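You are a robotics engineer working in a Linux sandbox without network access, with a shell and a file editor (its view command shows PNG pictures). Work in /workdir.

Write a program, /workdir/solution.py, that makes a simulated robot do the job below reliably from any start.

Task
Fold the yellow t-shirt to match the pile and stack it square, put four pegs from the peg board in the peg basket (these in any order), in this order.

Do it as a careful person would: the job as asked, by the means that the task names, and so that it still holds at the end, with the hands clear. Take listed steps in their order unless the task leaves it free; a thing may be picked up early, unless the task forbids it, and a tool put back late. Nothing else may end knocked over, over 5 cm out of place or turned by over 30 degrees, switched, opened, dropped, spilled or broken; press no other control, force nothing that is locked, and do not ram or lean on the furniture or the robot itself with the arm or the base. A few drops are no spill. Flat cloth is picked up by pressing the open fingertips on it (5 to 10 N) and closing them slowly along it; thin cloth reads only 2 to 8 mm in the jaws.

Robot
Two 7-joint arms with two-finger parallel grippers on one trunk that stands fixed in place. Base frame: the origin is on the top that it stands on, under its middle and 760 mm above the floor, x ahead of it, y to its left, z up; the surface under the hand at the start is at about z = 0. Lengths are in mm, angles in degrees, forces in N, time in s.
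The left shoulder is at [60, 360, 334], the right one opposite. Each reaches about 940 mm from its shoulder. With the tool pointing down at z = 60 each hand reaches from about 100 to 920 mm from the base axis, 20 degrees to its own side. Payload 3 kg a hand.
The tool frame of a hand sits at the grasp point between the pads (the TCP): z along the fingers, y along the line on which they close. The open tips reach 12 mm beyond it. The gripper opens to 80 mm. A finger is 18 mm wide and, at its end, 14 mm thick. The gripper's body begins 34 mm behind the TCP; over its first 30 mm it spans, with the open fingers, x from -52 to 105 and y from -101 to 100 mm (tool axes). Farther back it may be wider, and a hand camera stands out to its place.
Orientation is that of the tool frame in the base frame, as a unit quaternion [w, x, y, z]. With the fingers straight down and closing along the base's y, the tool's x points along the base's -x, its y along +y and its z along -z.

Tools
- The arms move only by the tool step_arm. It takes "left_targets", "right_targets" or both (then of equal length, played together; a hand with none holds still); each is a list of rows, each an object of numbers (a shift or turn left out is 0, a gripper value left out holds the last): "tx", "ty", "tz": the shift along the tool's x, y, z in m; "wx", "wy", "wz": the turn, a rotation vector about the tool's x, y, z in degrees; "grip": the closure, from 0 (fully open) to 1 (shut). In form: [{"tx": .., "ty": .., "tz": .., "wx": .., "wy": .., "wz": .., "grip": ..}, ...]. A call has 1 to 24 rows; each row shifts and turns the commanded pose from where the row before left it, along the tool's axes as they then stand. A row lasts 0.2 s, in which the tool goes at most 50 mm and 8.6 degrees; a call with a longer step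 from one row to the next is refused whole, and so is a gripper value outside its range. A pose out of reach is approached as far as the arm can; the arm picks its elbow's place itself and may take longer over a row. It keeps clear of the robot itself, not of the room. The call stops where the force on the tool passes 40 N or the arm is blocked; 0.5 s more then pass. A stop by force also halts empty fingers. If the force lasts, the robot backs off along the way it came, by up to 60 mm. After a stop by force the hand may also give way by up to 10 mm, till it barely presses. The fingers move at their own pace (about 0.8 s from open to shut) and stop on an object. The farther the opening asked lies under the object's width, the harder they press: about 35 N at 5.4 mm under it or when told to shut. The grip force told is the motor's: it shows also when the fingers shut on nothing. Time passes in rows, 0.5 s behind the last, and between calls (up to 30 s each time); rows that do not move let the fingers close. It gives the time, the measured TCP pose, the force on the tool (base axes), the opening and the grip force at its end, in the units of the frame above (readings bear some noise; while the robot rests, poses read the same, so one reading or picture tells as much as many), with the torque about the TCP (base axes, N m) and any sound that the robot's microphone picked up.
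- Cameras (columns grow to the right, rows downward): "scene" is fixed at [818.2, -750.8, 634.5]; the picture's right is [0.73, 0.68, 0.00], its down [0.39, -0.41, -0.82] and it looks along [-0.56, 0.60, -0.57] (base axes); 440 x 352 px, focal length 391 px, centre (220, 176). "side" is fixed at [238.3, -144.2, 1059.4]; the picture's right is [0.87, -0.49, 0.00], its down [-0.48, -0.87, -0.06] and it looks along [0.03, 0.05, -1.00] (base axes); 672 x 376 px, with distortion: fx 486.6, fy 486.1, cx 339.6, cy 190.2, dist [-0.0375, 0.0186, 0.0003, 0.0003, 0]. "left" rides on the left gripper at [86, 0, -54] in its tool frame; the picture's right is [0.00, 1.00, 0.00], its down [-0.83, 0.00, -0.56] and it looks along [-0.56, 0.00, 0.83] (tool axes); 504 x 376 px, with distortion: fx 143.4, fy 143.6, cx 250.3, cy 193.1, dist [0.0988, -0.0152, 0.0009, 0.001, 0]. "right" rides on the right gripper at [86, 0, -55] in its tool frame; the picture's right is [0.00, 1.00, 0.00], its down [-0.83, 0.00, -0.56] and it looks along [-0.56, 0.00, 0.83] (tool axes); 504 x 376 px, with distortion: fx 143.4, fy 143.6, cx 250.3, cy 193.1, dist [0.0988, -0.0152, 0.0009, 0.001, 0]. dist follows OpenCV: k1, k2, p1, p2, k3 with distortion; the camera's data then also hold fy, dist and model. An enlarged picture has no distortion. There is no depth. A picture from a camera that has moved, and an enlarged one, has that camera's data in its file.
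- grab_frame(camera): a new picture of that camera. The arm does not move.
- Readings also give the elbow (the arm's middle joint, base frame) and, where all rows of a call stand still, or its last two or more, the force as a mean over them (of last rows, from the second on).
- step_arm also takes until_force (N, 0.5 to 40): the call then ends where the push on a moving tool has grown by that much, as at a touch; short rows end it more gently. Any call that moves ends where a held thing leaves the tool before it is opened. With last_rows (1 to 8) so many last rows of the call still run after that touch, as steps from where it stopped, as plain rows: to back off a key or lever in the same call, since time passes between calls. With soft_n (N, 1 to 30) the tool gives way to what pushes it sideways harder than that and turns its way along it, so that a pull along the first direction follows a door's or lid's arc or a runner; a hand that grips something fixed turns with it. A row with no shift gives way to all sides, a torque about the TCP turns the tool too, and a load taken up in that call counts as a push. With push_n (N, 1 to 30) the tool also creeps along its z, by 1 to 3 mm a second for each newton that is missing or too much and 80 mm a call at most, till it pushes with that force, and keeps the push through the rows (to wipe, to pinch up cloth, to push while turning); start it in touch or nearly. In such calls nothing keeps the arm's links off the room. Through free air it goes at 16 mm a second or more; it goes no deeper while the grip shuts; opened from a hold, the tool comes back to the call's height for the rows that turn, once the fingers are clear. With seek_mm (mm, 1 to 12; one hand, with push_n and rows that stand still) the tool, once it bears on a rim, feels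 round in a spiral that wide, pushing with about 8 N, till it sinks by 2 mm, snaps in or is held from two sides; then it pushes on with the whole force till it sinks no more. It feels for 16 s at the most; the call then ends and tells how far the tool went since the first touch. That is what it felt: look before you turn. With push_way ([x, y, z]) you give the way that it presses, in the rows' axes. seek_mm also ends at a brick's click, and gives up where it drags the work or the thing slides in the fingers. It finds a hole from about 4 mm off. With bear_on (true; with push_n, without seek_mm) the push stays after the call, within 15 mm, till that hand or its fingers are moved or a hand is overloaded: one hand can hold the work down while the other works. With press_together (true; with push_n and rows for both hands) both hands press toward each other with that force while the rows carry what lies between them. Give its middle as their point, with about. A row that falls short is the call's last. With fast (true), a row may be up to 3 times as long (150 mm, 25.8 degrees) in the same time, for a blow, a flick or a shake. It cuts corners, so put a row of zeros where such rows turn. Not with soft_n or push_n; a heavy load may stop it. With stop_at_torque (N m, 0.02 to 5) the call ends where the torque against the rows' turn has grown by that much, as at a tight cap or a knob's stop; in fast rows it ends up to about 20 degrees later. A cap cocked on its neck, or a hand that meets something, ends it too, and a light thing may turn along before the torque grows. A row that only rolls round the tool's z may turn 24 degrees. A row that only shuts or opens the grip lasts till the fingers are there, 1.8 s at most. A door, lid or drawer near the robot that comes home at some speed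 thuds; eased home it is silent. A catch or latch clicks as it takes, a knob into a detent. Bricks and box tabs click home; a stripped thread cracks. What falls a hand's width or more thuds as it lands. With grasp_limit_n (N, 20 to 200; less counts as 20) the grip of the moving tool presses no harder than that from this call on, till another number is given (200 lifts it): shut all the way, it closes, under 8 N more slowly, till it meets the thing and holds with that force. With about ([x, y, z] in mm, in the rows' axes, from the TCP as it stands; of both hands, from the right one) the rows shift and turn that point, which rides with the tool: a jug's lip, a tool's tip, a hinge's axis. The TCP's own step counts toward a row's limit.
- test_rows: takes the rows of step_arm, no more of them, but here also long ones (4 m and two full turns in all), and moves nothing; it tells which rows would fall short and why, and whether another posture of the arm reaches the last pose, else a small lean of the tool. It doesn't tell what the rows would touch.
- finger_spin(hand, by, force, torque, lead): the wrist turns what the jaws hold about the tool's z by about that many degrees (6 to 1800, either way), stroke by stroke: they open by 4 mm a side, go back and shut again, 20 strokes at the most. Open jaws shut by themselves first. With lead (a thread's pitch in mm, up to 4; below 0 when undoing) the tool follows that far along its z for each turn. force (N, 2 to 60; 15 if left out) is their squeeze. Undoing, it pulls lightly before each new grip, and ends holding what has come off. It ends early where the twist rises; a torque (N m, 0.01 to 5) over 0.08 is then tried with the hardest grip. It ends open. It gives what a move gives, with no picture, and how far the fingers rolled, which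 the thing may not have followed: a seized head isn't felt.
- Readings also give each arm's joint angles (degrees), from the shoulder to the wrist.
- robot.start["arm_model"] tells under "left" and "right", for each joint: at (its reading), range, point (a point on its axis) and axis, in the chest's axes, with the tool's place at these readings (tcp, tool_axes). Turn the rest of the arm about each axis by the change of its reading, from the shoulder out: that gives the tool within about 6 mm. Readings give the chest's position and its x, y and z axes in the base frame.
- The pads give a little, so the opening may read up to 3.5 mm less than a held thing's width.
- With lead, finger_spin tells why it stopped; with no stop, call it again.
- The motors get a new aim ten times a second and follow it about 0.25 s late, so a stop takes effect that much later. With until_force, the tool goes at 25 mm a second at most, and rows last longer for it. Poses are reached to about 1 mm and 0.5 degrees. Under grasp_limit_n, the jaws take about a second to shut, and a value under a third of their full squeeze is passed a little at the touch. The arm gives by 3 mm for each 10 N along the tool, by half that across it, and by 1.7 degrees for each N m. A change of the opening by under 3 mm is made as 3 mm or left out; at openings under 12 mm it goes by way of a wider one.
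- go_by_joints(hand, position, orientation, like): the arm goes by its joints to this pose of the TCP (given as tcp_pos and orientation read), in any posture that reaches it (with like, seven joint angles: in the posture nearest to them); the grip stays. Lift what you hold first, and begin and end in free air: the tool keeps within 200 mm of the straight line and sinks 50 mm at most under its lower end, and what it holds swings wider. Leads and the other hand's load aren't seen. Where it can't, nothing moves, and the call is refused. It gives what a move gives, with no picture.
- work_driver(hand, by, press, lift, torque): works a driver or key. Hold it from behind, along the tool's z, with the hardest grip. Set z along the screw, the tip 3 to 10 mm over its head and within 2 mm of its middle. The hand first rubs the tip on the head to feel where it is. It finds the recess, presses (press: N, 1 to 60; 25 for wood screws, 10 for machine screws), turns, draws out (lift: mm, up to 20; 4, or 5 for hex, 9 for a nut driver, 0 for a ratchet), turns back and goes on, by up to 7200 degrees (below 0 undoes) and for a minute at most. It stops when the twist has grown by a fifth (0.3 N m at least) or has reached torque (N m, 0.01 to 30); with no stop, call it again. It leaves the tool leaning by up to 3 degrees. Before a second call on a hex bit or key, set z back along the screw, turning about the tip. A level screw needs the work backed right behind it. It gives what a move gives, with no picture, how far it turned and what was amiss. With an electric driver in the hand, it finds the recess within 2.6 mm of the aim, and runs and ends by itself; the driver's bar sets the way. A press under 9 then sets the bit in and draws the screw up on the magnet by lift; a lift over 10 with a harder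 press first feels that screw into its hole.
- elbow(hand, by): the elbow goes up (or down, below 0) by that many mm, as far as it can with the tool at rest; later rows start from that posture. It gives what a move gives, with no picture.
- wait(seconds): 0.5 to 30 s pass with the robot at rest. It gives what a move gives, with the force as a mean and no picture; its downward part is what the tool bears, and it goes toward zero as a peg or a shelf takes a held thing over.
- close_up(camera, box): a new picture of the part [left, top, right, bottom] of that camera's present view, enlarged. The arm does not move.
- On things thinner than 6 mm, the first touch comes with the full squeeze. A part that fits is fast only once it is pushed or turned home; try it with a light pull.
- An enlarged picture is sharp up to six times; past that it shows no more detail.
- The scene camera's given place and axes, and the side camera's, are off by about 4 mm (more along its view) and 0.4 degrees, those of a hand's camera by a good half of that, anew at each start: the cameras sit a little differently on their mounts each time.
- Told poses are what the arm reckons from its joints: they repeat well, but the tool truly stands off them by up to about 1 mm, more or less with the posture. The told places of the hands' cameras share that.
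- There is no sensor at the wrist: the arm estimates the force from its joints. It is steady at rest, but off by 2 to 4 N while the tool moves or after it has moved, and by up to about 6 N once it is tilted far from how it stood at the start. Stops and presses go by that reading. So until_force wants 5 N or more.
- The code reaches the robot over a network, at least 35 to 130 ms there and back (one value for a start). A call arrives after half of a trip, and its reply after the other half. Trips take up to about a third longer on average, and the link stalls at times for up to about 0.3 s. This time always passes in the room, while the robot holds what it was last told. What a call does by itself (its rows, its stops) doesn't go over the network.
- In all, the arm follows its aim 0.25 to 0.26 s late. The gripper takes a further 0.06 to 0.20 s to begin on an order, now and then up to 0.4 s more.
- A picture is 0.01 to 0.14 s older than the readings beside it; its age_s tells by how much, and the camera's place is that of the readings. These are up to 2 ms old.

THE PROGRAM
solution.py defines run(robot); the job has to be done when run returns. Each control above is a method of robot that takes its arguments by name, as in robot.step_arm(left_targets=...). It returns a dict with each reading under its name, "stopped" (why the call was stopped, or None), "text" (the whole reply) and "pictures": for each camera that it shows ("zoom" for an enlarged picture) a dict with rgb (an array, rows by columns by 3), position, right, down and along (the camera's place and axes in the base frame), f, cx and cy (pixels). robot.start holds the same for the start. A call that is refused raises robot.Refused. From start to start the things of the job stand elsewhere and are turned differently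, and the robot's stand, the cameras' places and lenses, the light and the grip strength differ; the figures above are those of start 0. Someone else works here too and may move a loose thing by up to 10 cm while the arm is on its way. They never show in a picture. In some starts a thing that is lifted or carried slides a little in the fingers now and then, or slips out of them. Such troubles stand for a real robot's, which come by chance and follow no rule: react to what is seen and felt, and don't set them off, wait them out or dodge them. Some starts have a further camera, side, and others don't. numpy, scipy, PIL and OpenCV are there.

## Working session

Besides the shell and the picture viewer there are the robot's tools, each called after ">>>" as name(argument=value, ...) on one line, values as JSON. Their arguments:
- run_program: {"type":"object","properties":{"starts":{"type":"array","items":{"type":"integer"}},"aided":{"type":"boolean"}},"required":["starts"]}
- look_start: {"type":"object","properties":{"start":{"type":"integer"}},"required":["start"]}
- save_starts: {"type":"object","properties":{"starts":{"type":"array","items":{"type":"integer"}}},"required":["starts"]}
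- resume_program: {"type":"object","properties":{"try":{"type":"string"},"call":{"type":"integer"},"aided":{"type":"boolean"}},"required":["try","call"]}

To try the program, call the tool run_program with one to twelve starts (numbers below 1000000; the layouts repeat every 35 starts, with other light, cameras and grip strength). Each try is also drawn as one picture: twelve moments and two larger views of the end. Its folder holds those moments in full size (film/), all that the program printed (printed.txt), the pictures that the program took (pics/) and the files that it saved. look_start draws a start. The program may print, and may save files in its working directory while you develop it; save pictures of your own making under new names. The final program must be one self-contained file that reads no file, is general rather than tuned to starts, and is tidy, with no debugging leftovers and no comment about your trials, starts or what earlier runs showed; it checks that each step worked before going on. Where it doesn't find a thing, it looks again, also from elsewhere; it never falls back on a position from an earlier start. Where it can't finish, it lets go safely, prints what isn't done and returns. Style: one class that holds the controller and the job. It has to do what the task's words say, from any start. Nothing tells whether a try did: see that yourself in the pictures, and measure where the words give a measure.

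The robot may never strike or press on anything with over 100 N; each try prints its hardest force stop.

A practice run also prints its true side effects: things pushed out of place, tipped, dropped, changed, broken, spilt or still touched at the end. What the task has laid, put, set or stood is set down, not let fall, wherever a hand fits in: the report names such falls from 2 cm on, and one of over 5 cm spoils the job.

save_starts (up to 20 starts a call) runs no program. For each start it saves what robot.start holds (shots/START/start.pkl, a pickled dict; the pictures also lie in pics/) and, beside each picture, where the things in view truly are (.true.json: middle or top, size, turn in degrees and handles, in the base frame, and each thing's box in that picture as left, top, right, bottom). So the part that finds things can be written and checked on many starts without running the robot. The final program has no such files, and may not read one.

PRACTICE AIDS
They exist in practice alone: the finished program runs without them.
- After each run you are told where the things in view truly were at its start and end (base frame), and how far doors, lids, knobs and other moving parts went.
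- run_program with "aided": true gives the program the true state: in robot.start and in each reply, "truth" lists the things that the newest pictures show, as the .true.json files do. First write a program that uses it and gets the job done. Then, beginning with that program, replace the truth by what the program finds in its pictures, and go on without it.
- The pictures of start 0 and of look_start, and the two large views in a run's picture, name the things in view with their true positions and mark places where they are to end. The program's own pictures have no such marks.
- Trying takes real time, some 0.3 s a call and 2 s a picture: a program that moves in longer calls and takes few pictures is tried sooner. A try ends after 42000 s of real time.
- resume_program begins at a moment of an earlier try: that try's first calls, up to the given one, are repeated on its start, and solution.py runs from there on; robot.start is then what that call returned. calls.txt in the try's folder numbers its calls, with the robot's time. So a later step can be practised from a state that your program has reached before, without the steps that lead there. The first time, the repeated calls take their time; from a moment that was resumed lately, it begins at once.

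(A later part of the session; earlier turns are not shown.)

```bash
cd /workdir; cat src/b_move.py
```

```text
class Job:
    """The controller of the two arms, and the job that they do. A step that fails raises RuntimeError."""

    def __init__(self, robot):
        self.robot = robot
        self.pose, self.yaw, self.lean = {}, {}, {}
        self.shut = dict.fromkeys(HANDS, False)
        self.read(robot.start)
        self.edge = self.things = self.room = self.lane = self.red = self.leaf = self.basket = None
        self.mid = self.toe = 0.0
        self.ends, self.newer, self.hem_lays, self.turned, self.shunned = None, 0, 0, False, []

    # Moving the arms

    def read(self, reply):
        self.reading = reply
        for hand in HANDS:
            frame = Rotation.from_quat(np.roll(reply[hand + '_orientation'], -1)).as_matrix()
            self.pose[hand] = np.array(reply[hand + '_tcp_pos'], float), frame
            self.lean[hand] = unit(frame[:2, 2]) * np.degrees(np.arccos(np.clip(-frame[2, 2], -1, 1)))
            closing = frame[:, 1] @ attitude(0, self.lean[hand])
            self.yaw[hand] = wrap(angle([closing[1], closing[0]]), -SIDE[hand] * 90)

    def tcp(self, hand):
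        return self.pose[hand][0]

    def opening(self, hand):
        return self.reading[hand + '_gripper_width']

    def holds(self, hand):
        return self.shut[hand] and self.opening(hand) > 0.5

    def play(self, tracks, **options):
        """Runs rows of (position, tool axes, opening) for each hand. Tells whether a wanted touch ended them."""
        for first in range(0, max(map(len, tracks.values())), 24):
            call, goals = dict(options), {}
            for hand, track in tracks.items():
                pos, frame = self.pose[hand]
                rows = call[hand + '_targets'] = []
                for next_pos, next_frame, gap in track[first:first + 24]:
                    shift = (next_pos - pos) @ frame / 1000
                    turn = Rotation.from_matrix(frame.T @ next_frame).as_rotvec(degrees=True)
                    if norm(shift) > 0.049 or norm(turn) > 8.4:
                        call['fast'] = True
                    rows.append(dict(zip(('tx', 'ty', 'tz', 'wx', 'wy', 'wz'), np.r_[shift, turn].round(7).tolist())))
                    if gap is not None:
                        rows[-1]['grip'], self.shut[hand] = 1 - gap / 80, gap < 2
                    pos, frame = next_pos, next_frame
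                goals[hand] = pos
            try:
                self.read(self.robot.step_arm(**call))
            except self.robot.Refused as refusal:
                raise RuntimeError(refusal) from None
            self.note('step', {k: v for k, v in call.items() if 'targets' not in k}, len(rows), goals)
            stopped = self.reading['stopped']
            if stopped and 'as was asked' in stopped:
                return True
            if stopped:
                raise RuntimeError(stopped)
            if 'push_n' not in options and any(norm(self.tcp(hand) - goals[hand]) > 15 for hand in tracks):
                raise RuntimeError('an arm fell short of its goal')
        return False

    def go(self, *legs, **options):
        """Runs straight legs, each {hand: dict(pos, yaw, lean, gap), 'speed': mm/s, 'rows': the fewest rows}."""
        tracks = {hand: [] for hand in HANDS if any(hand in leg for leg in legs)}
        now = {hand: np.r_[self.tcp(hand), self.yaw[hand], self.lean[hand]] for hand in tracks}
        for leg in legs:
            goals, rows = dict(now), leg.get('rows', 1)
            for hand in tracks:
                goal = leg.get(hand, {})
                if 'pos' in goal:
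                    lean = reachable(hand, goal['pos'], goal.get('lean', (0, 0)))
                    goals[hand] = np.r_[goal['pos'], goal.get('yaw', now[hand][3]), lean]
                step = goals[hand] - now[hand]
                rows = max(rows, int(np.ceil(max(norm(step[:3]) / (0.2 * leg.get('speed', 450)), norm(step[3:]) / 17))))
            for hand, track in tracks.items():
                for row in np.linspace(now[hand], goals[hand], rows + 1)[1:]:
                    lean = reachable(hand, row[:3], row[4:]) if (goals[hand] != now[hand]).any() else row[4:]
                    track.append((row[:3], attitude(row[3], lean), leg.get(hand, {}).get('gap')))
            now = goals
        return self.play(tracks, **options)

    def shifted(self, hands, by, speed):
        return dict({hand: dict(pos=self.tcp(hand) + by, lean=self.lean[hand]) for hand in hands}, speed=speed)

    def set_jaws(self, hands, gap):
        self.go({hand: dict(gap=gap) for hand in hands})

    def repose(self, hand, pos, yaw, lean=(0, 0), gap=None):
        """Goes to a pose by the joints, ending with the elbow upright."""
        bearing = angle(pos[:2] - SHOULDER[hand])
        like = np.array([-SIDE[hand] * bearing, 15, 0, 125, 0, 50, SIDE[hand] * (yaw - bearing)])
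        turn = np.roll(Rotation.from_matrix(attitude(yaw, reachable(hand, pos, lean))).as_quat(), 1)
        try:
            self.read(self.robot.go_by_joints(hand=hand, position=np.asarray(pos, float).tolist(),
                                              orientation=turn.tolist(), like=like.tolist()))
            self.note('step', 'joints', hand, {hand: pos})
        except self.robot.Refused:
            self.note('refused', hand, pos)
            return
        if gap is not None and abs(self.opening(hand) - gap) > 3:
            self.set_jaws([hand], gap)

    def travel(self, *legs, twist=75):
        """Moves empty hands through free air, and mends the posture of an arm that has twisted on the way."""
        goals = {hand: legs[-1][hand] for hand in HANDS if hand in legs[-1]}
        try:
            self.go(*legs)
        except RuntimeError:
            if self.reading['stopped']:
                raise
        for _ in range(2):
            for hand, goal in goals.items():
                joints = self.reading[hand + '_joint angles']
                if norm(self.tcp(hand) - goal['pos']) > 15 or abs(joints[2]) > twist or abs(joints[4]) > 75:
                    self.repose(hand, **goal)
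            if all(norm(self.tcp(hand) - goal['pos']) <= 15 for hand, goal in goals.items()):
                return
        raise RuntimeError('a hand cannot get to its place')

    @staticmethod
    def above(hand, spot, z=140):
        """A place over a spot, moved away from the hand's shoulder where the arm would be cramped."""
        least = SHOULDER[hand][0] + np.sqrt(max(335 ** 2 - (spot[1] - SHOULDER[hand][1]) ** 2, 0))
        return np.array([np.clip(least, spot[0], spot[0] + 80), spot[1], z])

    @staticmethod
    def parked(hand):
        return dict(pos=np.array([400, SIDE[hand] * 400, 340]), yaw=-SIDE[hand] * 80, gap=40)

    def clear(self, **goals):
        """Lifts the hands off the work and takes them to their goals; a hand without a goal is parked."""
        goals = {hand: goals.get(hand, self.parked(hand)) for hand in HANDS}
        if all(norm(self.tcp(hand) - goal['pos']) < 10 for hand, goal in goals.items()):
            return
        low, legs = [hand for hand in HANDS if self.tcp(hand)[2] < 135], []
        if low:
            legs = [self.shifted(low, (0, 0, 35), 200), {h: dict(pos=self.above(h, self.tcp(h), 180)) for h in low}]
        if self.tcp('left')[1] - self.tcp('right')[1] < 140 or self.tcp('right')[1] > 0:
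            apart = {h: np.clip(self.tcp(h) * (1, SIDE[h], 1), (290, 170, 280), (500, 900, 900)) for h in HANDS}
            legs.append({hand: dict(pos=pos * (1, SIDE[hand], 1)) for hand, pos in apart.items()})
        self.travel(*legs, goals)

    # Looking

    def photo(self, hand, points):
        """An enlarged picture of the part of a hand camera's view that holds the points, without the fingers."""
        pos, frame = self.pose[hand]
        camera = dict(self.robot.start['pictures'][hand], position=pos + frame @ (86, 0, -54.5), right=frame[:, 1],
                      down=frame @ (-0.827, 0, -0.562), along=frame @ (-0.562, 0, 0.827))
        pixels = project(camera, points)
        low = np.clip(np.nanmin(pixels, 0), 2, (440, 160))
        high = np.clip(np.nanmax(pixels, 0), low + 40, (502, 230))
        reply = self.robot.close_up(camera=hand, box=np.r_[low, high].astype(int).tolist())
        self.saw(reply)
        return reply['pictures']['zoom']

    def overhead(self, middle, z, half_x, half_y):
        """A picture taken straight above a place by the left hand, with the right hand out of the way."""
        self.clear(left=dict(pos=at(np.subtract(middle, (20, 10)), z), yaw=-90, lean=(0, 15), gap=40))
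        return self.photo('left', box(middle, half_x, half_y))

    def map_things(self, things):
        """Notes what stands on the table besides the shirt, the room round it, and the free lane in the middle."""
        self.things = np.any([*parts(things & (X > 150) & (X < self.edge - 12), 400), np.zeros_like(things)], 0)
        self.room = CELL * (ndi.distance_transform_edt(~self.things) - ndi.distance_transform_edt(self.things))
        sides = Y[self.things & (X > 350)]
        self.lane = sides[sides < self.mid].max(initial=-300), sides[sides > self.mid].min(initial=300)
        self.mid = np.clip(np.mean(self.lane), -100, 100)

    def survey(self):
        """Finds the table's far edge and the things round the crumpled shirt."""
        for middle in (360, 0), (420, -60), (400, 80):
            image, seen = flatten(self.overhead(middle, 560, 300, 480), 5)
            warm, blue, hue = tones(image, seen)
            warm = grow(warm, 2, -2)
            heaps = [part for part in parts(grow(warm, -8, 8), 8000) if np.median(hue[part]) > 0.55]
            if heaps:
                rest = (warm | blue) & ~grow(min(heaps, key=lambda heap: norm(GRID[heap].mean(0) - middle)), 22)
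                rim = rest & (abs(Y) < 100) & (X > 480) & (hue < 0.56)
                if area(rim) > 800:
                    self.edge = np.median(X[rim])
                    self.map_things(rest)
                    self.note('edge', self.edge, 'lane', *self.lane)
                    self.keep('survey', image=image, mask=self.things)
                    return
        raise RuntimeError('the shirt and the edge of the table are not found')

    def look(self, z=6):
        """The shirt's outline on the table. Also notes its print, and where the other things stand now."""
        for middle, width in ((360, self.mid), 320), ((360, self.mid), 520), ((400, 220), 420), ((400, -160), 420):
            pic = self.overhead(middle, 560, 300, width)
            image, seen = flatten(pic, z)
            warm, blue, hue = tones(image, seen)
            cloth = find_cloth(warm, hue, ~grow(self.things, 4) & (X < self.edge - 7), X < self.edge + 30)
            if cloth is not None and (width > 400 or seen[grow(cloth, 6)].all()):
                self.map_things(np.where(seen & ~grow(cloth, 12), grow(warm | blue, -2, 2), self.things))
                self.red = grow(cloth, -4) & warm & (hue < 0.3)
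                self.leaf = grow(cloth, -6) & grow(self.red, 30) & (image[..., 1] > image[..., 0])
                self.show(pic, image, cloth)
                return cloth
        raise RuntimeError('the shirt is not found')

    def find_pile(self):
        """Middle and direction of the folded shirts."""
        near = np.array([390.0, 320.0])
        for shift in (0, 0), (0, 0), (60, -90), (40, 90):
            pic = self.overhead(near + shift, 480, 230, 230)
            image, seen = flatten(pic, PILE_TOP - 4)
            piles = parts(grow(tones(image, seen)[1] & (X < self.edge), 2, -6, 4), 15000)
            if piles:
                pile = min(piles, key=lambda part: norm(GRID[part].mean(0) - near))
                near, way, size = rectangle(pile, 0, 44)
                self.note('pile', near, way, size, self.thing('folded blue'))
                self.keep('pile', pic, image, pile)
                if seen[grow(pile, 6)].all() and abs(size - PILE_SIZE + 18).max() < 25:
                    return near - 3 * heading(way), way
        raise RuntimeError('the pile is not found')
```

```bash
cd /workdir; cat src/a_geo.py; cat dev/hooks.py; cat dev/v_pegs.py
```

```text
"""Folds the yellow t-shirt and stacks it on its pile, then puts the four pegs in their basket.

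The shirt is shaken out and laid face down with its collar away from the robot. Its sides are folded in, it is
lifted by the shoulders, and it is laid on the pile in one to-and-fro stroke that folds it in half, collar on top.
Everything is found in pictures of the hand cameras, redrawn as plans of the table. Units are mm and degrees.
"""
import itertools

import cv2
import numpy as np
from numpy.linalg import norm
from scipy import ndimage as ndi
from scipy.spatial.transform import Rotation

HANDS = ('left', 'right')
SIDE = {'left': 1.0, 'right': -1.0}
OTHER = {'left': 'right', 'right': 'left'}
SHOULDER = {'left': np.array([60.0, 360.0]), 'right': np.array([60.0, -360.0])}
SHOULDER_HEIGHT = 334
WRIST_SPAN = (222, 690)
BODY = np.array([(x, y, -34) for x in (-40, 0, 40) for y in (-100, -50, 0, 50, 100)]
                + [(x, y, -38) for x in (75, 105) for y in (-25, 25)], float)

CELL = 2.0
ORIGIN = np.array([-40.0, -600.0])
GRID = np.dstack(np.meshgrid(ORIGIN[0] + CELL * np.arange(400), ORIGIN[1] + CELL * np.arange(600)))
X, Y = GRID[..., 0], GRID[..., 1]

SHIRT = np.array([(0, 155), (130, 155), (237, 181), (275, 210), (310, 236), (350, 185)], float)
FOLD = 91
PILE_TOP = 52
PILE_SIZE = np.array([224.0, 184.0])
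BASKET_HALF = np.array([75.0, 65.0])
RIM = 50


def unit(v):
    return np.asarray(v, float) / max(norm(v), 1e-9)


def heading(deg):
    return np.array([np.cos(np.radians(deg)), np.sin(np.radians(deg))])


def axes(deg):
    return np.array([heading(deg), heading(deg + 90)])


def angle(v):
    return float(np.degrees(np.arctan2(v[1], v[0])))


def wrap(deg, near=0.0, period=360):
    return near + (deg - near + period / 2) % period - period / 2


def at(xy, z):
    return np.array([xy[0], xy[1], z], float)


def box(middle, half_x, half_y):
    return [at(np.add(middle, (x, y)), 0) for x in (-half_x, half_x) for y in (-half_y, half_y)]


def attitude(yaw, lean):
    """Tool axes for fingers that point down, turned by yaw and leaning toward the level vector lean."""
    turn = Rotation.from_rotvec([lean[1], -lean[0], 0], degrees=True) * Rotation.from_euler('z', yaw, degrees=True)
    return turn.as_matrix() @ np.diag([-1.0, 1.0, -1.0])


def strain(hand, pos, lean):
    """By how much a pose puts the wrist too near to its shoulder or too far from it."""
    fingers = attitude(0, lean)[:, 2]
    flange = np.asarray(pos, float) - at(SHOULDER[hand], SHOULDER_HEIGHT) - 207 * fingers
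    level = at(flange, 0)
    span = norm(flange - 88 * unit(level - fingers * (level @ fingers)))
    return max(WRIST_SPAN[0] - span, span - WRIST_SPAN[1], 0)


def reachable(hand, pos, lean=(0, 0), way=None):
    """The lean nearest to the given one, changed along way, with which the arm reaches pos."""
    way = unit(pos[:2] - SHOULDER[hand]) if way is None else way
    leans = [np.asarray(lean, float) + k * way for k in sorted(range(-40, 41), key=abs)]
    easy = next((tried for tried in leans if strain(hand, pos, tried) == 0), None)
    return min(leans, key=lambda tried: strain(hand, pos, tried)) if easy is None else easy


def project(pic, points):
    d = np.asarray(points, float) - pic['position']
    depth = d @ pic['along']
    depth = np.where(depth > 1.0, depth, np.nan)
    x, y = d @ pic['right'] / depth, d @ pic['down'] / depth
    if pic.get('dist') is not None:
        k1, k2, _, _, k3 = pic['dist']
        r = np.minimum(x * x + y * y, 4.5)
        x, y = np.array([x, y]) * (1 + r * (k1 + r * (k2 + r * k3)))
    return np.stack([pic['cx'] + pic['f'] * x, pic['cy'] + pic.get('fy', pic['f']) * y], -1)


def flatten(pic, z, grid=GRID):
    """A picture redrawn as a plan of the level z, and which of the plan's cells it shows."""
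    uv = project(pic, np.dstack([grid, np.full(grid.shape[:2], float(z))]))
    u, v = np.moveaxis(np.nan_to_num(uv, nan=-9.0).astype(np.float32) - 0.5, 2, 0)
    height, width = pic['rgb'].shape[:2]
    seen = (u >= 0) & (u <= width - 1) & (v >= 0) & (v <= height - 1)
    return cv2.remap(pic['rgb'], u.copy(), v.copy(), cv2.INTER_LINEAR).astype(np.float32), seen


def tones(image, seen):
    """Warm cells (wood, the shirt), blue cells, and a hue that runs from red (0) over wood to yellow (0.75)."""
    bright = image.max(2)
    table = np.median(image[seen & (bright <= np.percentile(bright[seen], 25))], 0) + 8
    r, g, b = np.moveaxis(cv2.GaussianBlur(image, (0, 0), 0.6) / (table / table.mean()) ** 0.7, 2, 0)
    level = table.mean() - 8
    warm = seen & (r - b > 0.36 * r) & (r - b > 0.45 * level + 8)
    blue = seen & (b - r > 0.22 * b) & (b > 1.3 * level + 10)
    hue = ndi.gaussian_filter((g - b) * warm, 1) / np.maximum(ndi.gaussian_filter((r - b) * warm, 1), 1)
    return warm, blue, hue


def disc(mm):
    n = 2 * int(round(mm / CELL)) + 1
    return cv2.getStructuringElement(cv2.MORPH_ELLIPSE, (n, n))


def grow(mask, *steps):
    for mm in steps:
        mask = (cv2.dilate if mm > 0 else cv2.erode)(mask.astype(np.uint8), disc(abs(mm))) > 0
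    return mask


def area(mask):
    return float(mask.sum()) * CELL ** 2


def parts(mask, least):
    """The connected parts of a mask that have at least that area, the largest first."""
    labels, n = ndi.label(mask)
    sizes = np.bincount(labels.ravel(), minlength=n + 1)[1:] * CELL ** 2
    return [ndi.binary_fill_holes(labels == i + 1) for i in np.argsort(-sizes) if sizes[i] >= least]


def sample(plan, points):
    cells = (np.asarray(points, float) - ORIGIN) / CELL
    values = ndi.map_coordinates(plan.astype(np.float32), cells.reshape(-1, 2).T[::-1], order=1)
    return values.reshape(cells.shape[:-1])


def window(mask, origin, direction, lengths, widths):
    """A mask sampled in a turned frame: one row for each length along the direction, one column for each width."""
    return sample(mask, origin + np.dstack(np.meshgrid(lengths, widths, indexing='ij')) @ axes(direction)) > 0.5


def outline(mask):
    rings = cv2.findContours(mask.astype(np.uint8), cv2.RETR_EXTERNAL, cv2.CHAIN_APPROX_NONE)[0]
    return max(rings, key=len)[:, 0] * CELL + ORIGIN


def inward(mask, tip, depth):
    points = GRID[mask]
    return tip + depth * unit(points[norm(points - tip, axis=1) < 42].mean(0) - tip)


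def corners(mask, radius=30):
    """Convex corners of a shape, each with the share of a disc round it that the shape fills."""
    ring, kernel = outline(mask), disc(radius).astype(np.float32)
    filled = sample(cv2.filter2D(mask.astype(np.float32), -1, kernel / kernel.sum()), ring)
    found = []
    for i in np.argsort(filled):
        if filled[i] < 0.43 and filled[i] <= filled[norm(ring - ring[i], axis=1) < radius].min():
            if all(norm(ring[i] - tip) > radius for tip, _ in found):
                found.append((ring[i], filled[i]))
    return found


def rectangle(mask, near, span):
    """Middle, direction and size of the rectangle that a shape's sides follow."""
    points, ring, fits = GRID[mask], outline(mask), []
    for direction in near + np.arange(-span, span + 0.1, 0.5):
        low, high = np.percentile(points @ axes(direction).T, [5, 95], axis=0)
        middle, half = (low + high) / 2, (high - low) / 1.8
        miss = np.minimum(abs((abs(ring @ axes(direction).T - middle) - half).max(1)), 10).mean()
        fits.append((miss, middle @ axes(direction), direction, 2 * half))
    return min(fits, key=lambda fit: fit[0])[1:]


def find_cloth(warm, hue, bare, within):
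    """The shirt, or None: what is warm on the bare table, and what has the same hue where it lies over wood."""
    sure = grow(warm & bare, -6) & (hue > 0.6)
    if area(sure) < 1500:
        return None
    yellow = warm & within & ((hue > np.median(hue[sure]) - 0.08) | (hue < 0.3))
    cores = [core for core in parts(grow(yellow, 4, -8, 4), 3000) if area(core & sure) > 1000]
    if not cores:
        return None
    wood = np.any([*parts(grow(warm & ~yellow, -20, 26), 9000), ~bare], 0)
    return max(parts(grow(cores[0] | warm & ~wood, -2, 2), 0), key=lambda part: area(part & cores[0]))


def straight_ends(mask):
    """Pairs of corners that could end the hem: how unlike it they are, the corners, the way into the shirt."""
    for (p, sharp_p), (q, sharp_q) in itertools.combinations(corners(mask), 2):
        half, middle, way = norm(p - q) / 2, (p + q) / 2, angle(p - q) + 90
        if not 108 < half < 168:
            continue
        way += 180 * ((GRID[mask].mean(0) - middle) @ heading(way) < 0)
        inside = window(mask, middle, way, np.arange(14, 130, 8), np.linspace(14 - half, half - 14, 20)).mean()
        before = window(mask, middle, way, np.arange(-60, -22, 6), np.linspace(-half, half, 20)).mean()
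        beside = max(window(mask, middle, way, np.arange(0, 130, 8), side * np.arange(175, 215, 5)).mean()
                     for side in (-1, 1))
        unlike = 1 - inside + before + beside + max(sharp_p + sharp_q - 0.6, 0) + abs(2 * half - 295) / 500
        yield unlike, p, q, way


def pattern(mask, hem, way):
    """A spread shirt's hem middle, axis and size, and how badly its far end fits a collar between shoulders."""
    lengths, widths = np.arange(-40, 480, CELL), np.arange(-260, 261, CELL)
    trunk = np.arange(30, 201, CELL)
    for _ in range(2):
        rows = window(mask, hem, way, trunk, widths)
        low, high = widths[rows.argmax(1)], widths[::-1][rows[:, ::-1].argmax(1)]
        slope, shift = np.polyfit(trunk, (low + high) / 2, 1)
        hem, way = hem + shift * heading(way + 90), way + np.degrees(np.arctan(slope))
    shape = window(mask, hem, way, lengths, widths)
    near, far = lengths[shape.argmax(0)], lengths[::-1][shape[::-1].argmax(0)] * shape.any(0)
    fits = []
    for shift, tilt in itertools.product(range(-50, 51, 2), np.arange(-0.15, 0.16, 0.05)):
        span = abs(widths - shift) < 100
        u = widths[span] - shift
        rest = far[span] - tilt * u - np.interp(abs(u), [0, 25, 46, 60, 100], [0, 1, 9, -3, -17])
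        fits.append((np.minimum(abs(rest - np.median(rest)), 15).mean() + 3 * abs(tilt), np.median(rest), shift))
    misfit, length, shift = min(fits)
    hem, neck = hem + np.median(near[abs(widths) < 110]) * heading(way), hem + (length, shift) @ axes(way)
    return dict(hem=hem, way=angle(neck - hem), length=norm(neck - hem), width=np.median(high - low), skew=shift,
                misfit=misfit)


def patch(middle, radius, step):
    ticks = np.arange(-radius, radius + step / 2, step)
    return np.dstack(np.meshgrid(middle[0] + ticks, middle[1] + ticks))


def find_basket(pic, near, radius, directions, edge):
    """Middle and long direction of the basket's rim, or None."""
    grid, eye = patch(near, radius + 100, CELL), pic['position']
    image, seen = flatten(pic, RIM, grid)
    on_table = eye[0] + (grid[..., 0] - eye[0]) * eye[2] / (eye[2] - RIM) < edge - 7
    warm, _, hue = tones(image, seen)
    woven = np.where(seen & on_table, warm * 2.0 - 1, 0).astype(np.float32)
    fits = []
    for direction in directions:
        out = norm(np.maximum(abs(patch((0, 0), 110, CELL) @ axes(direction).T) - (BASKET_HALF - 20), 0), axis=2) - 20
        zones = (0.5, out < 0), (1, abs(out + 4) < 4), (-1, abs(out - 4) < 4)
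        kernel = sum(weight * zone / zone.sum() for weight, zone in zones).astype(np.float32)
        score = cv2.filter2D(woven, -1, kernel, borderType=cv2.BORDER_CONSTANT)
        score[norm(grid - near, axis=2) > radius] = 0
        cell = np.unravel_index(score.argmax(), score.shape)
        fits.append((score[cell], grid[cell], direction))
    score, middle, direction = max(fits, key=lambda fit: fit[0])
    return (middle, direction) if score > 1.2 else None


def find_pegs(pic, grid, free, directions):
    """Pale bars of a peg's size on the free cells of a plan: (contrast, middle, direction), the clearest first."""
    step = grid[0, 1, 0] - grid[0, 0, 0]
    image, seen = flatten(pic, 22, grid)
    if not (seen & free).any():
        return []
    wood = tones(image, seen)[0] & free
    if wood.sum() * step ** 2 < 600:
        return []
    _, green, blue = np.moveaxis(np.log(image + 4), 2, 0)
    tint = np.clip((green - blue) / np.median((green - blue)[wood]) * 5 - 1.2, 0, 1)
    ground = np.median(blue[wood] if wood.sum() * step ** 2 > 7000 else blue[seen & free])
    pale = (np.clip(blue - ground, 0, 0.55) * tint * free).astype(np.float32)
    pale = cv2.morphologyEx(pale, cv2.MORPH_CLOSE, disc(4 * CELL / step))

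    def mean(frame, length, width):
        inside = np.minimum(frame - (length[0], width[0]), (length[1], width[1]) - frame)
        kernel = np.clip(inside / step + 0.5, 0, 1).prod(2).astype(np.float32)
        return cv2.filter2D(pale, -1, kernel / kernel.sum(), borderType=cv2.BORDER_CONSTANT)

    scores = []
    for direction in directions:
        frame = patch((0, 0), 60, step) @ axes(direction).T
        steps = [mean(frame, third, (-7, 7)) - np.maximum(mean(frame, third, (-18, -11)), mean(frame, third, (11, 18)))
                 for third in ((-42, -14), (-14, 14), (14, 42))]
        steps += [mean(frame, end, (-7, 7)) - mean(frame, past, (-7, 7))
                  for end, past in (((30, 42), (47, 56)), ((-42, -30), (-56, -47)))]
        scores.append(0.6 * np.mean(steps, 0) + 0.4 * np.min(steps, 0))
    best, turn, found = np.max(scores, 0), np.argmax(scores, 0), []
    while best.max() > 0.17:
        cell = np.unravel_index(best.argmax(), best.shape)
        found.append((best[cell], grid[cell], directions[turn[cell]]))
        best[(abs((grid - grid[cell]) @ axes(found[-1][2]).T) < (60, 20)).all(2)] = 0
    return found
import time, pickle, traceback, sys
CHOICE = {}
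def VARY(name, default): return CHOICE.get(name, default)
class Debug:
    t0 = time.time(); k = 0; truth = None; shown = (None, None, None); pic = None
    def saw(s, reply): s.truth = reply.get('truth'); s.pic = reply['pictures']['zoom']
    def show(s, *a): s.shown = a
    def blame(s):
        e = sys.exc_info(); s.note('TROUBLE', str(e[1]), '>'.join(f.name for f in traceback.extract_tb(e[2])))
    def note(s, *a):
        r = s.reading
        f = lambda v: ' '.join('%.0f' % x for x in v)
        def nice(x):
            if isinstance(x, dict): return {k: nice(v) for k, v in x.items()}
            if isinstance(x, (list, tuple)): return [nice(v) for v in x]
            if isinstance(x, (np.ndarray, float, np.generic)): return np.round(x, 2 if np.max(np.abs(x*1.0)) < 2 else 1).tolist() if not isinstance(x, np.bool_) else bool(x)
            return x
        with open('log.txt', 'a') as o:
            if a[0] == 'step':
                goals = a[-1]; fr = sys._getframe(1)
                while fr.f_code.co_name in ('play', 'go', 'travel', 'repose', 'set_jaws'): fr = fr.f_back
                print('[%4.0f|%5.1f]' % (time.time()-s.t0, r['time_s']), fr.f_code.co_name, *[x for x in a[1:-1] if x != {'fast': True} and x != {}], *['%s %s (%s) F %s w%.1f g%.0f j%d/%d' % (h[0].upper(), f(r[h+'_tcp_pos']), f(np.array(goals[h])-r[h+'_tcp_pos']), f(r[h+'_ft_force']), r[h+'_gripper_width'], r[h+'_grip_force'], *r[h+'_joint angles'][1:3]) for h in goals], file=o)
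                std = tuple(k+':' for k in r)
                extra = [l for l in r['text'].split('\n') if l.strip() and not l.startswith(std) and not l.startswith(('chest', 'truth', 'stops so far'))]
                if extra or r['stopped']: print('      ', r['stopped'], str(extra)[:400], file=o)
                with open('joints.txt', 'a') as j: print(r['time_s'], r['left_joint angles'], r['right_joint angles'], file=j)
            else: print('   ', *[nice(x) for x in a], file=o)
    def thing(s, name):
        for t in s.truth or []:
            if t['name'].startswith(name) and 'centre' in t: return {k: v for k, v in t.items() if k not in ('name', 'box')}
    def nearest_peg(s, p):
        T = [t for t in s.truth or [] if t['name'] == 'peg' and 'centre' in t]
        if T: t = min(T, key=lambda t: norm(p-t['centre'][:2])); return t['centre'], t['yaw']
    def keep(s, name, pic=None, image=None, mask=None, marks=(), **more):
        if pic is None and image is None: pic, image, mask = s.shown
        pic = pic or s.pic
        s.k += 1; name = '%02d_%s' % (s.k, name)
        pickle.dump(dict(pic=pic, truth=s.truth, mask=None if mask is None else np.packbits(mask), marks=marks, time=s.reading['time_s'], edge=s.edge, things=None if s.things is None else np.packbits(s.things), state=(s.newer, s.hem_lays, s.turned, s.shunned, s.mid), basket=s.basket, pose=dict(s.pose), **more), open(name+'.pkl', 'wb'))
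        t = s.thing('yellow'); s.note('keep', name, *([t['own_corners'], t['neck'], t['lies_open'], t['top_z']] if t and 'peg' not in name and 'close' not in name and 'rech' not in name else []))
        if image is None:
            cv2.imwrite(name+'.jpg', pic['rgb'][:, :, ::-1]); return
        im = np.ascontiguousarray(np.clip(image, 0, 255).astype(np.uint8)[:, :, ::-1])
        px = lambda p: tuple(int(round(v)) for v in (np.array(p[:2])-ORIGIN)/CELL)
        if mask is not None: cv2.drawContours(im, cv2.findContours(mask.astype(np.uint8), 0, 1)[0], -1, (255, 0, 255), 1)
        if t:
            for p, c in zip(t['own_corners']+[t['neck']], [(0,0,255),(0,0,255),(0,255,0),(0,255,0),(255,255,255)]): cv2.circle(im, px(p), 3, c, -1)
        for i, p in enumerate(marks): cv2.drawMarker(im, px(p), (255, 0, 0), i % 2, 12, 2)
        ys = GRID[mask][:, 1] if mask is not None and mask.any() else np.zeros(1)
        top = int(np.clip((1200-600-ys.mean())/2-160, 0, 280))
        cv2.imwrite(name+'.jpg', im[::-1][top:top+320, 50:360])
    def zoom(s, name, c, r=260):
        if DRY: return
        pic = s.robot.start['pictures']['scene']; P = np.array(c, float)+r*np.array([[x, y, z*.8] for x in (-1, 1) for y in (-.7, .7) for z in (-1, 1)]); uv = project(pic, P)
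        h, w = pic['rgb'].shape[:2]; lo = np.clip(np.nanmin(uv, 0), 1, [w-50, h-50]); hi = np.clip(np.nanmax(uv, 0), lo+40, [w-1, h-1])
        try: s.saw(s.robot.close_up(camera='scene', box=[int(v) for v in (*lo, *hi)])); s.keep(name, s.pic)
        except s.robot.Refused as e: s.note(str(e))
    def spy(s, name, pile):
        if DRY: return
        if name == 'over': s.keep(name+'L', s.photo('left', [at(pile+[x, y], z) for x in (-200, 200) for y in (-150, 150) for z in (0, 300)]))
        s.zoom(name, [*pile, 250 if name == 'over' else 90], 270 if name == 'over' else 150)
    def portrait(s, pile, way):
        s.note('TRUE', s.thing('yellow'), s.thing('folded blue'))
        if DRY: return
        try:
            s.clear(left=dict(pos=at(pile+[120, -190], 170), yaw=-125, lean=(0, 0), gap=70)); s.keep('oblique', s.photo('left', [at(pile+[x, y], z) for x in (-130, 130) for y in (-130, 130) for z in (0, 90)]))
            s.clear(left=dict(pos=np.array([420, 480, 520]), yaw=-90)); s.zoom('final', [*pile, 60], 140)
        except RuntimeError: s.blame()
DRY = False
def variant(st): return {}
def main(j):
    j.survey(); print('count', j.basket_pegs()); j.clear()
```

```bash
cd /workdir; cat src/c_cloth.py
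```

```text
    # Handling cloth

    def crowding(self, pos, yaw, lean):
        """How deep the gripper's body would dip into a thing as high as the basket, beside the shirt."""
        body = pos + BODY @ attitude(yaw, lean).T
        return np.max((RIM + 6 - body[:, 2]) * (sample(self.room, body[:, :2]) < 15), initial=0)

    def pinch(self, spots, gap, z=22, twist=75):
        """Pinches up the cloth at {hand: (spot, yaw)}."""
        leans = {}
        for hand, (spot, yaw) in spots.items():
            tilts = [reachable(hand, at(spot, z), tilt * heading(yaw), heading(yaw)) for tilt in (0, -8, 8, -14, 14)]
            leans[hand] = min(tilts, key=lambda lean: self.crowding(at(spot, 16), yaw, lean) + 0.2 * norm(lean))
        tight = any(sample(self.room, spot) < 50 or self.crowding(at(spot, 16), yaw, leans[hand]) > 0
                    for hand, (spot, yaw) in spots.items())

        def down_to(height, speed):
            return dict({h: dict(pos=at(spots[h][0], height), lean=leans[h]) for h in spots}, speed=speed)

        self.travel({hand: dict(pos=self.above(hand, spot), yaw=yaw, lean=leans[hand], gap=gap)
                     for hand, (spot, yaw) in spots.items()}, twist=twist)
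        if tight:
            self.go(down_to(72, 250))
            if self.go(down_to(z, 25), until_force=5) and max(self.tcp(hand)[2] for hand in spots) > z + 22:
                raise RuntimeError('something is in the way of a hand')
        else:
            self.go(down_to(z + 26, 250), down_to(z, 80))
        empty = list(spots)
        for wider in 0, 8, 14:
            if wider:
                self.note('MISSED', empty)
                self.set_jaws(empty, gap + wider)
            self.play({hand: [(*self.pose[hand], g) for g in 4 * [gap + wider] + [0]] for hand in empty}, push_n=7)
            empty = [hand for hand in spots if not self.holds(hand)]
            if not empty:
                weak = [hand for hand in spots if self.reading[hand + '_grip_force'] < 7.5]
                if weak:
                    self.note('WEAK', weak)
                    self.go(*({hand: dict(gap=g) for hand in weak} for g in (1.6, 0)))
                return
        raise RuntimeError('the cloth is not caught')

    def check_hold(self, hands=HANDS):
        if not all(map(self.holds, hands)):
            raise RuntimeError('the cloth has slipped')

    def line(self, middle, direction, length, z, lean=(0, 0), **more):
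        """A leg that puts the hands at the ends of a level line, the left hand at the end that it points to."""
        return dict({hand: dict(pos=at(middle + SIDE[hand] * length / 2 * heading(direction), z), lean=lean,
                                yaw=direction - 90 - SIDE[hand] * (90 - self.toe)) for hand in HANDS}, **more)

    def span(self):
        """Middle, direction and length of the line between the hands."""
        left, right = self.tcp('left')[:2], self.tcp('right')[:2]
        return (left + right) / 2, wrap(angle(left - right), 90), norm(left - right)

    def hoist(self, left, right, gap, goal, turn_to):
        """Pinches the shirt at two spots and lifts it until it hangs free, with the hands' middle over goal."""
        direction = wrap(angle(left - right), 90)
        self.toe = 52 if norm(left - right) > 250 and max(left[0], right[0]) < 235 else 0
        self.shunned += [left, right]
        self.pinch(dict(left=(left, direction - 180 + self.toe), right=(right, direction - self.toe)), gap)
        middle, direction, length = self.span()
        middle[0] = np.clip(240, middle[0], middle[0] + 60)
        self.go(*(self.line(middle + (goal - middle) * t * t, direction + (turn_to - direction) * t, length,
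                            120 + 365 * t, speed=400 if t else 300) for t in np.linspace(0, 1, 4)))
        self.check_hold()
        self.shunned = []

    def stretch(self, most):
        """Draws the hands apart until the cloth between them is taut; gives a length that just keeps it so."""
        middle, direction, length = self.span()
        if length > most - 8:
            return min(length, most + 8)
        taut = self.go(self.line(middle, direction, most, self.tcp('left')[2], speed=25), until_force=5)
        self.check_hold()
        return self.span()[2] - (30 if taut else 0)

    def put_down(self, gap):
        self.ends = [self.tcp(hand)[:2] for hand in HANDS]
        self.set_jaws(HANDS, gap)

    def trail(self, hand):
        """Lays what one hand holds along the middle of the lane."""
        up = dict(pos=self.above(hand, self.tcp(hand), max(self.tcp(hand)[2], 470)))
        self.go({hand: up, 'speed': 300}, {OTHER[hand]: self.parked(OTHER[hand])},
                {hand: dict(pos=at((260, self.mid), 440), yaw=-SIDE[hand] * 90), 'speed': 300},
                {hand: dict(pos=at((self.edge - 90, self.mid), 60)), 'speed': 250})
        self.set_jaws([hand], 36)

    def recover(self):
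        """After a failed step, puts down whatever cloth the hands still hold."""
        self.ends, self.hem_lays, self.turned = None, 0, False
        held = [hand for hand in HANDS if self.holds(hand) and self.tcp(hand)[2] > 110]
        try:
            if len(held) == 1:
                self.trail(*held)
            elif held:
                middle, length = np.array([380, self.mid]), min(self.span()[2], 300)
                self.go(self.line(middle - (80, 0), 90, length, max(self.tcp('left')[2], 300), speed=300),
                        self.line(middle + (80, 0), 90, length, 70, speed=250))
        finally:
            self.set_jaws(HANDS, 36)

    # Opening the shirt out

    def usable(self, spots):
        """Which spots the hands can get at and have not just failed at."""
        spots = np.asarray(spots)
        fine = (sample(self.room, spots) > 16) & (spots[..., 0] > 140) & (spots[..., 0] < self.edge - 8)
        return np.all([fine, *(norm(spots - spot, axis=-1) > 35 for spot in self.shunned)], 0)

    def extremities(self, cloth):
        """Two spots to spread the shirt by: what hung lowest and what was taken last, else the two farthest out."""
        tips = [(inward(cloth, tip, 16), 150 * bluntness) for tip, bluntness in corners(cloth)]
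        tips = [tip for tip in tips if self.usable(tip[0])]
        if self.ends and len(tips) > 1:
            across = heading(angle(self.ends[0] - self.ends[1]) + 90)
            lowest = max(tips, key=lambda tip: abs((tip[0] - self.ends[0]) @ across) - tip[1])[0]
            for end in self.ends[self.newer], self.ends[1 - self.newer]:
                taken = min(tips, key=lambda tip: norm(tip[0] - end) + tip[1])[0]
                if 160 < norm(taken - lowest) < 480:
                    return lowest, taken
        ring = np.array([inward(cloth, point, 17) for point in outline(cloth)[::3]])
        ring = ring[self.usable(ring)]
        if len(ring):
            reach = norm(ring - GRID[cloth].mean(0), axis=1)
            first = ring[reach.argmax()]
            partners = abs(norm(ring - first, axis=1) - 300) < 138
            if partners.any():
                return first, ring[(reach * partners).argmax()]
        return None

    def spread(self, first, second):
        """Holds the shirt up taut by two spots and lays it down away from the robot."""
        lengthwise = abs(first[1] - second[1]) < 0.3 * norm(first - second)
        swap = (first[0] > second[0]) == (first[1] + second[1] > 0) if lengthwise else first[1] < second[1]
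        self.hoist(*((second, first) if swap else (first, second)), 36, (240, self.mid / 2), 90)
        length = min(self.stretch(480), 462)
        near, high = np.interp(length, (300, 490), (150, 200)), np.interp(length, (300, 490), (430, 340))
        far, low = self.edge - 45, np.interp(length, (300, 360), (35, 70))
        self.go(self.line((near, self.mid / 2), 90, length, high + 40, speed=250),
                self.line((near + 15, self.mid / 2), 90, length, high, speed=250),
                self.line((far - 50, self.mid), 90, length, low + 60, speed=280),
                self.line((far, self.mid), 90, min(length, max(np.ptp(self.lane) - 50, 300)), low, speed=200))
        self.put_down(36)
        self.newer, self.hem_lays, self.turned = int(swap), 0, False

    def toss(self, cloth):
        """Takes the shirt by one spot and trails it along the lane, so that it falls in a new way."""
        depth = np.minimum(CELL * ndi.distance_transform_edt(cloth), 25) + np.minimum(self.room, 120) / 4
        spot = GRID[cloth][(depth[cloth] + 50 * self.usable(GRID[cloth])).argmax()]
        hand = 'left' if spot[1] > -120 else 'right'
        self.shunned.append(spot)
        self.clear()
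        self.pinch({hand: (spot, -SIDE[hand] * 90)}, 40, z=26)
        self.trail(hand)
        self.ends, self.hem_lays, self.turned, self.shunned = None, 0, False, []

    def turn(self, left, right):
        """Lays the hem down along the lane, so that the hands can take it the other way round."""
        direction = 0 if self.mid < 0 else 180
        middle, onward = np.array([390, self.mid]), heading(direction + 90)
        self.hoist(left, right, 30, middle - 60 * onward, direction)
        length = self.span()[2]
        self.go(*(self.line(middle + way * onward, direction, length, z, speed=speed)
                  for way, z, speed in ((-110, 330, 300), (40, 105, 250), (100, 28, 200))))
        self.put_down(30)
        self.turned = True

    def lay_by_hem(self, left, right):
        """Draws the shirt in over the table's edge by its hem, to lie where its sleeves have most room."""
        def fit(place):
            shape = (near, place[0]) + np.r_[SHIRT, SHIRT * (1, -1)] @ axes(place[1])
            return np.minimum(sample(self.room, shape), 50).sum() - 0.1 * abs(place[0]) - abs(place[1])

        near = max(self.edge - 412, 175)
        y, way = max(itertools.product(range(-45, 46, 5), range(-10, 11, 2)), key=fit)
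        self.note('lay at', near, y, way)

        def line(ahead, z, speed):
            return self.line((near, y) + ahead * heading(way), way + 90, length, z, speed=speed)

        self.hoist(left, right, 30, (near, y) + 360 * heading(way), way + 90)
        length = self.stretch(292)
        hang = 420 + VARY('drag', 50)
        self.go(line(hang + 15, 470, 250), line(hang, 390, 200), line(55, 80, 250), line(0, 26, 150))
        self.put_down(30)
        self.hem_lays, self.turned = self.hem_lays + 1, False

    def flat(self, cloth, shape):
        """Whether the outline is that of a smooth shirt; a little more is allowed after each laying."""
        slack = np.clip(self.hem_lays - 1, 0, 2)
        return (285 - 6 * slack < shape['width'] < 335 and 395 - 6 * slack < shape['length'] < 445
                and shape['misfit'] < 4.8 + slack and abs(shape['skew']) < 22 + 7 * slack
                and area(cloth) > 118000 - 3000 * slack)

    def find_hem(self, cloth):
        """The corners that most likely end the hem, the way into the shirt, and the shirt's pattern if it is flat."""
        found = []
        for unlike, p, q, way in straight_ends(cloth):
            middle = (p + q) / 2
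            if unlike > 0.42:
                continue
            shape = pattern(cloth, middle, way) if ((GRID[cloth] - middle) @ heading(way)).max() > 335 else None
            parallel = self.ends and abs(wrap(angle(p - q) - angle(self.ends[0] - self.ends[1]), 0, 180)) < 25
            from_hands = abs((middle - np.mean(self.ends, 0)) @ heading(way)) if parallel else np.nan
            self.note('pair', p, q, 'unlike %.2f' % unlike, from_hands, shape)
            if self.turned:
                if from_hands < 60:
                    found.append((unlike, p, q, way, None))
            elif shape and self.flat(cloth, shape):
                found.append((unlike - 1, p, q, way, shape))
            elif self.hem_lays < 4:
                if shape and shape['length'] > 345 and shape['width'] < 335 and shape['misfit'] < 7:
                    found.append((unlike + shape['misfit'] / 25 - 0.35, p, q, way, None))
                elif from_hands > 130 and not (shape and shape['width'] > 345):
                    found.append((unlike, p, q, way, None))
        if self.turned and not found:
            ring = outline(cloth)
            p, q = (ring[norm(ring - end, axis=1).argmin()] for end in self.ends)
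            found.append((0, p, q, angle(p - q) + 90, None))
        return min(found, key=lambda hem: hem[0])[1:] if found else None

    def face_up(self, cloth, way):
        """Whether the front is up at the hem: the print shows, and not upside down on a part folded back."""
        if np.ptp(GRID[cloth] @ heading(way)) > 370:
            return area(self.red) > 800
        back = area(self.leaf) > 12 and (GRID[self.leaf].mean(0) - GRID[self.red].mean(0)) @ heading(way) < 0
        return area(self.red) > 1400 and not back

    def shake(self, cloth, hem):
        """Takes one step toward a flat shirt, by its hem where that is known and can be got at."""
        if hem:
            left, right = (inward(cloth, corner, 14) for corner in hem[:2])
            if self.turned:
                swap = norm(left - self.ends[0]) < norm(right - self.ends[0])
            else:
                swap = (heading(angle(left - right) - 90) @ heading(hem[2]) < 0) != self.face_up(cloth, hem[2])
            left, right = (right, left) if swap else (left, right)
            if self.usable([left, right]).all():
                self.keep('hem', marks=[left, right], ends=self.ends)
                if self.turned or abs(wrap(angle(left - right) - 90)) < 108:
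                    return self.lay_by_hem(left, right)
                return self.turn(right, left)
        spots = self.extremities(cloth)
        self.keep('spread', marks=spots or (), ends=self.ends)
        return self.spread(*spots) if spots and len(self.shunned) < 6 else self.toss(cloth)

    def open_out(self):
        """Works the shirt until it lies flat, face down, collar away from the robot; gives outline and pattern."""
        for _ in range(18):
            cloth = self.look()
            hem = self.find_hem(cloth)
            self.note('look', 'red', area(self.red), 'leaf', area(self.leaf), 'hem', hem)
            if hem and hem[3] and area(self.red) < 500 and abs(wrap(hem[2])) < 22 and self.hem_lays:
                return cloth, hem[3]
            try:
                self.shake(cloth, hem)
            except RuntimeError:
                self.blame()
                self.recover()
        raise RuntimeError('the shirt does not come open')

    # Folding and stacking

    def flip(self, spots, hem, out):
        """Turns the cloth at {hand: (spot, yaw)} over the fold line on that side."""
        self.pinch(spots, 30)
        starts = {hand: self.tcp(hand)[:2] for hand in spots}
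        runs = {hand: max(2 * ((start - hem) @ out - FOLD) - 14, 24) for hand, start in starts.items()}
        self.go(*(dict({hand: dict(pos=at(starts[hand] - out * run * (1 - np.cos(t)) / 2,
                                          18 + 12 * t / np.pi + 0.42 * run * np.sin(t)), lean=out * 20 * min(t / 2, 1))
                        for hand, run in runs.items()}, speed=160) for t in np.radians([30, 60, 90, 125, 155, 180])))
        self.set_jaws(spots, 14)
        self.go(self.shifted(spots, at(-35 * out, 4), 100))

    def fold_side(self, hand, cloth, hem, way):
        """Folds in the side toward that hand, which takes the sleeve while the other takes the hem's corner."""
        along, out = heading(way), SIDE[hand] * heading(way + 90)
        for attempt in range(4):
            ring = outline(cloth)
            u, v = (ring - hem) @ out, (ring - hem) @ along
            beyond = u > FOLD + 22
            if not beyond.any():
                return cloth
            beyond &= sample(self.room, ring) > 12 + 14 * attempt
            spots, low, high = {}, beyond & (v < 200), beyond & (v >= 200)
            if high.any():
                spots[hand] = inward(cloth, ring[high][(u + 0.3 * v)[high].argmax()], 16), way - SIDE[hand] * 90
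            if low.any():
                corner = ring[low][(u - 0.5 * v)[low].argmax()] + 16 * along - 7 * out
                if all(norm(corner - spot) > 230 for spot, _ in spots.values()):
                    spots[OTHER[hand]] = corner, way + SIDE[hand] * 180
            if not spots:
                break
            self.keep('flip', marks=[spot for spot, _ in spots.values()])
            try:
                if len(spots) == 1:
                    self.clear()
                self.flip(spots, hem, out)
            except RuntimeError:
                self.blame()
                self.set_jaws(HANDS, 30)
            cloth = self.look(12)
        if ((outline(cloth) - hem) @ out).max() > FOLD + 26:
            raise RuntimeError('a side does not stay folded in')
        return cloth

    def lift_strip(self, cloth, way):
        """Takes the folded strip by its shoulders and lifts it until it hangs free."""
        middle, way, (length, width) = rectangle(cloth, way, 12)
        self.note('strip', middle, way, length, width)
        if length < 375 or abs(width - 188) > 24:
            raise RuntimeError('the folded strip has the wrong size')
        along, ring, spots = heading(way), outline(cloth), {}
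        for hand in HANDS:
            out = SIDE[hand] * heading(way + 90)
            u, v = (ring - middle) @ out, (ring - middle) @ along
            side = max(u[abs(v - length / 2 + 60) < 12].max() - VARY('u', 18), 66)
            spots[hand] = middle + side * out + (v[abs(u - side) < 4].max() - VARY('v', 16)) * along, way - SIDE[hand] * 90
        self.keep('strip', marks=[spot for spot, _ in spots.values()])
        self.toe = 0
        self.pinch(spots, VARY('gap', 40), z=26, twist=35)
        middle, direction, length = self.span()
        self.go(self.line(middle - 40 * along, direction, length, 170, speed=200),
                self.line(middle - 200 * along, direction, length, PILE_TOP + 435, speed=250))
        self.check_hold()
        self.zoom('hang', [*self.span()[0], 280])

    def lay_on_pile(self, pile, way):
        """Sets the hem on the pile, lays half of the strip out away from the robot and the other half back over it."""
        along, (middle, direction, length) = heading(way), self.span()
        near, end = pile - PILE_SIZE[0] / 2 * along, VARY('end', 25)
        finish = {hand: at(near + (end - 15) * along + SIDE[hand] * length / 2 * heading(way + 90), 110) for hand in HANDS}
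        lean = max(norm(reachable(hand, pos, way=-along)) for hand, pos in finish.items())
        low = VARY('low', 38) + 1.35 * max(lean - 10, 0)
        self.note('lean', lean, 'low', low)

        def line(ahead, height, share=0.0, **more):
            return self.line(near + ahead * along, way + 90, length, PILE_TOP + height, -share * lean * along, **more)

        land = VARY('land', 90)
        self.go(self.line((middle + near + 130 * along) / 2, (direction + way + 90) / 2, length, PILE_TOP + 440, speed=220),
                line(land - 10, 430, speed=160), line(land - 10, 430, rows=2))
        self.check_hold()
        self.spy('over', pile)
        self.go(line(land, 392, speed=120), line(210 + land / 2, 155 + land / 2, speed=200),
                line(160 + land / 2, 155, speed=200), line(end + 60, 65 + low * 0.8, 0.5, speed=200),
                line(end + 15, low + 18, 1, speed=120), line(end, low, 1, speed=100))
        self.spy('down', pile)
        self.set_jaws(HANDS, VARY('loose', 16))
        self.go(line(end - VARY('draw', 22), low, 1, speed=100))
        self.go(self.shifted(HANDS, (0, 0, 45), 200), line(130, 230, speed=300))

    def stack_faults(self, pile, way):
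        """By how many mm the stacked shirt misses being neat: 0 where it is."""
        pic = self.overhead(pile, 480, 230, 230)
        image, seen = flatten(pic, PILE_TOP + 16)
        warm, _, hue = tones(image, seen)
        on_pile = (abs((GRID - pile) @ axes(way).T) < PILE_SIZE / 2 - 15).all(2)
        cloth = find_cloth(warm, hue, on_pile, X < self.edge)
        self.keep('stack', pic, image, cloth)
        if cloth is None:
            return np.inf
        middle, direction, size = rectangle(cloth, way, 15)
        shape = middle + np.array(box((0, 0), *size / 2))[:, :2] @ axes(direction)
        edges = abs(abs((shape - pile) @ axes(way).T) - PILE_SIZE / 2).max()
        sticking_out = (abs((outline(cloth) - middle) @ axes(direction).T) - size / 2).max()
        self.note('stack', (middle - pile) @ axes(way).T, direction - way, size, 'edges', edges, 'out', sticking_out, 'red', area(cloth & warm & (hue < 0.3)))
        self.portrait(pile, way)
        if area(cloth & warm & (hue < 0.3)) < 800:
            return np.inf
        return max(edges - 22, abs(size - PILE_SIZE).max() - 22, sticking_out - 14, 0)

    def take_back(self, pile, way):
        """Takes the stacked shirt off the pile by its top layer and lays it in the lane again."""
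        spot = pile + 50 * heading(way)
        self.clear(left=dict(pos=at(spot, 200), yaw=way - 90, gap=30))
        self.go(dict(left=dict(pos=at(spot, PILE_TOP + 62)), speed=150))
        self.play(dict(left=[(*self.pose['left'], gap) for gap in 10 * [30] + [0]]), push_n=5)
        self.check_hold(['left'])
        self.trail('left')

    def fold_shirt(self):
        """Folds and stacks the shirt, and begins anew if it comes out untidy. Tells whether it is neat."""
        self.survey()
        for left_over in range(VARY('attempts', 4))[::-1]:
            try:
                cloth, shape = self.open_out()
                pile = self.find_pile()
                for hand in HANDS:
                    cloth = self.fold_side(hand, cloth, shape['hem'], shape['way'])
                self.lift_strip(cloth, shape['way'])
                self.lay_on_pile(*pile)
                faults = self.stack_faults(*pile)
                if not faults or not left_over or VARY('once', False):
                    return not faults
                self.take_back(*pile)
            except RuntimeError:
                self.blame()
            self.recover()
        return False
```

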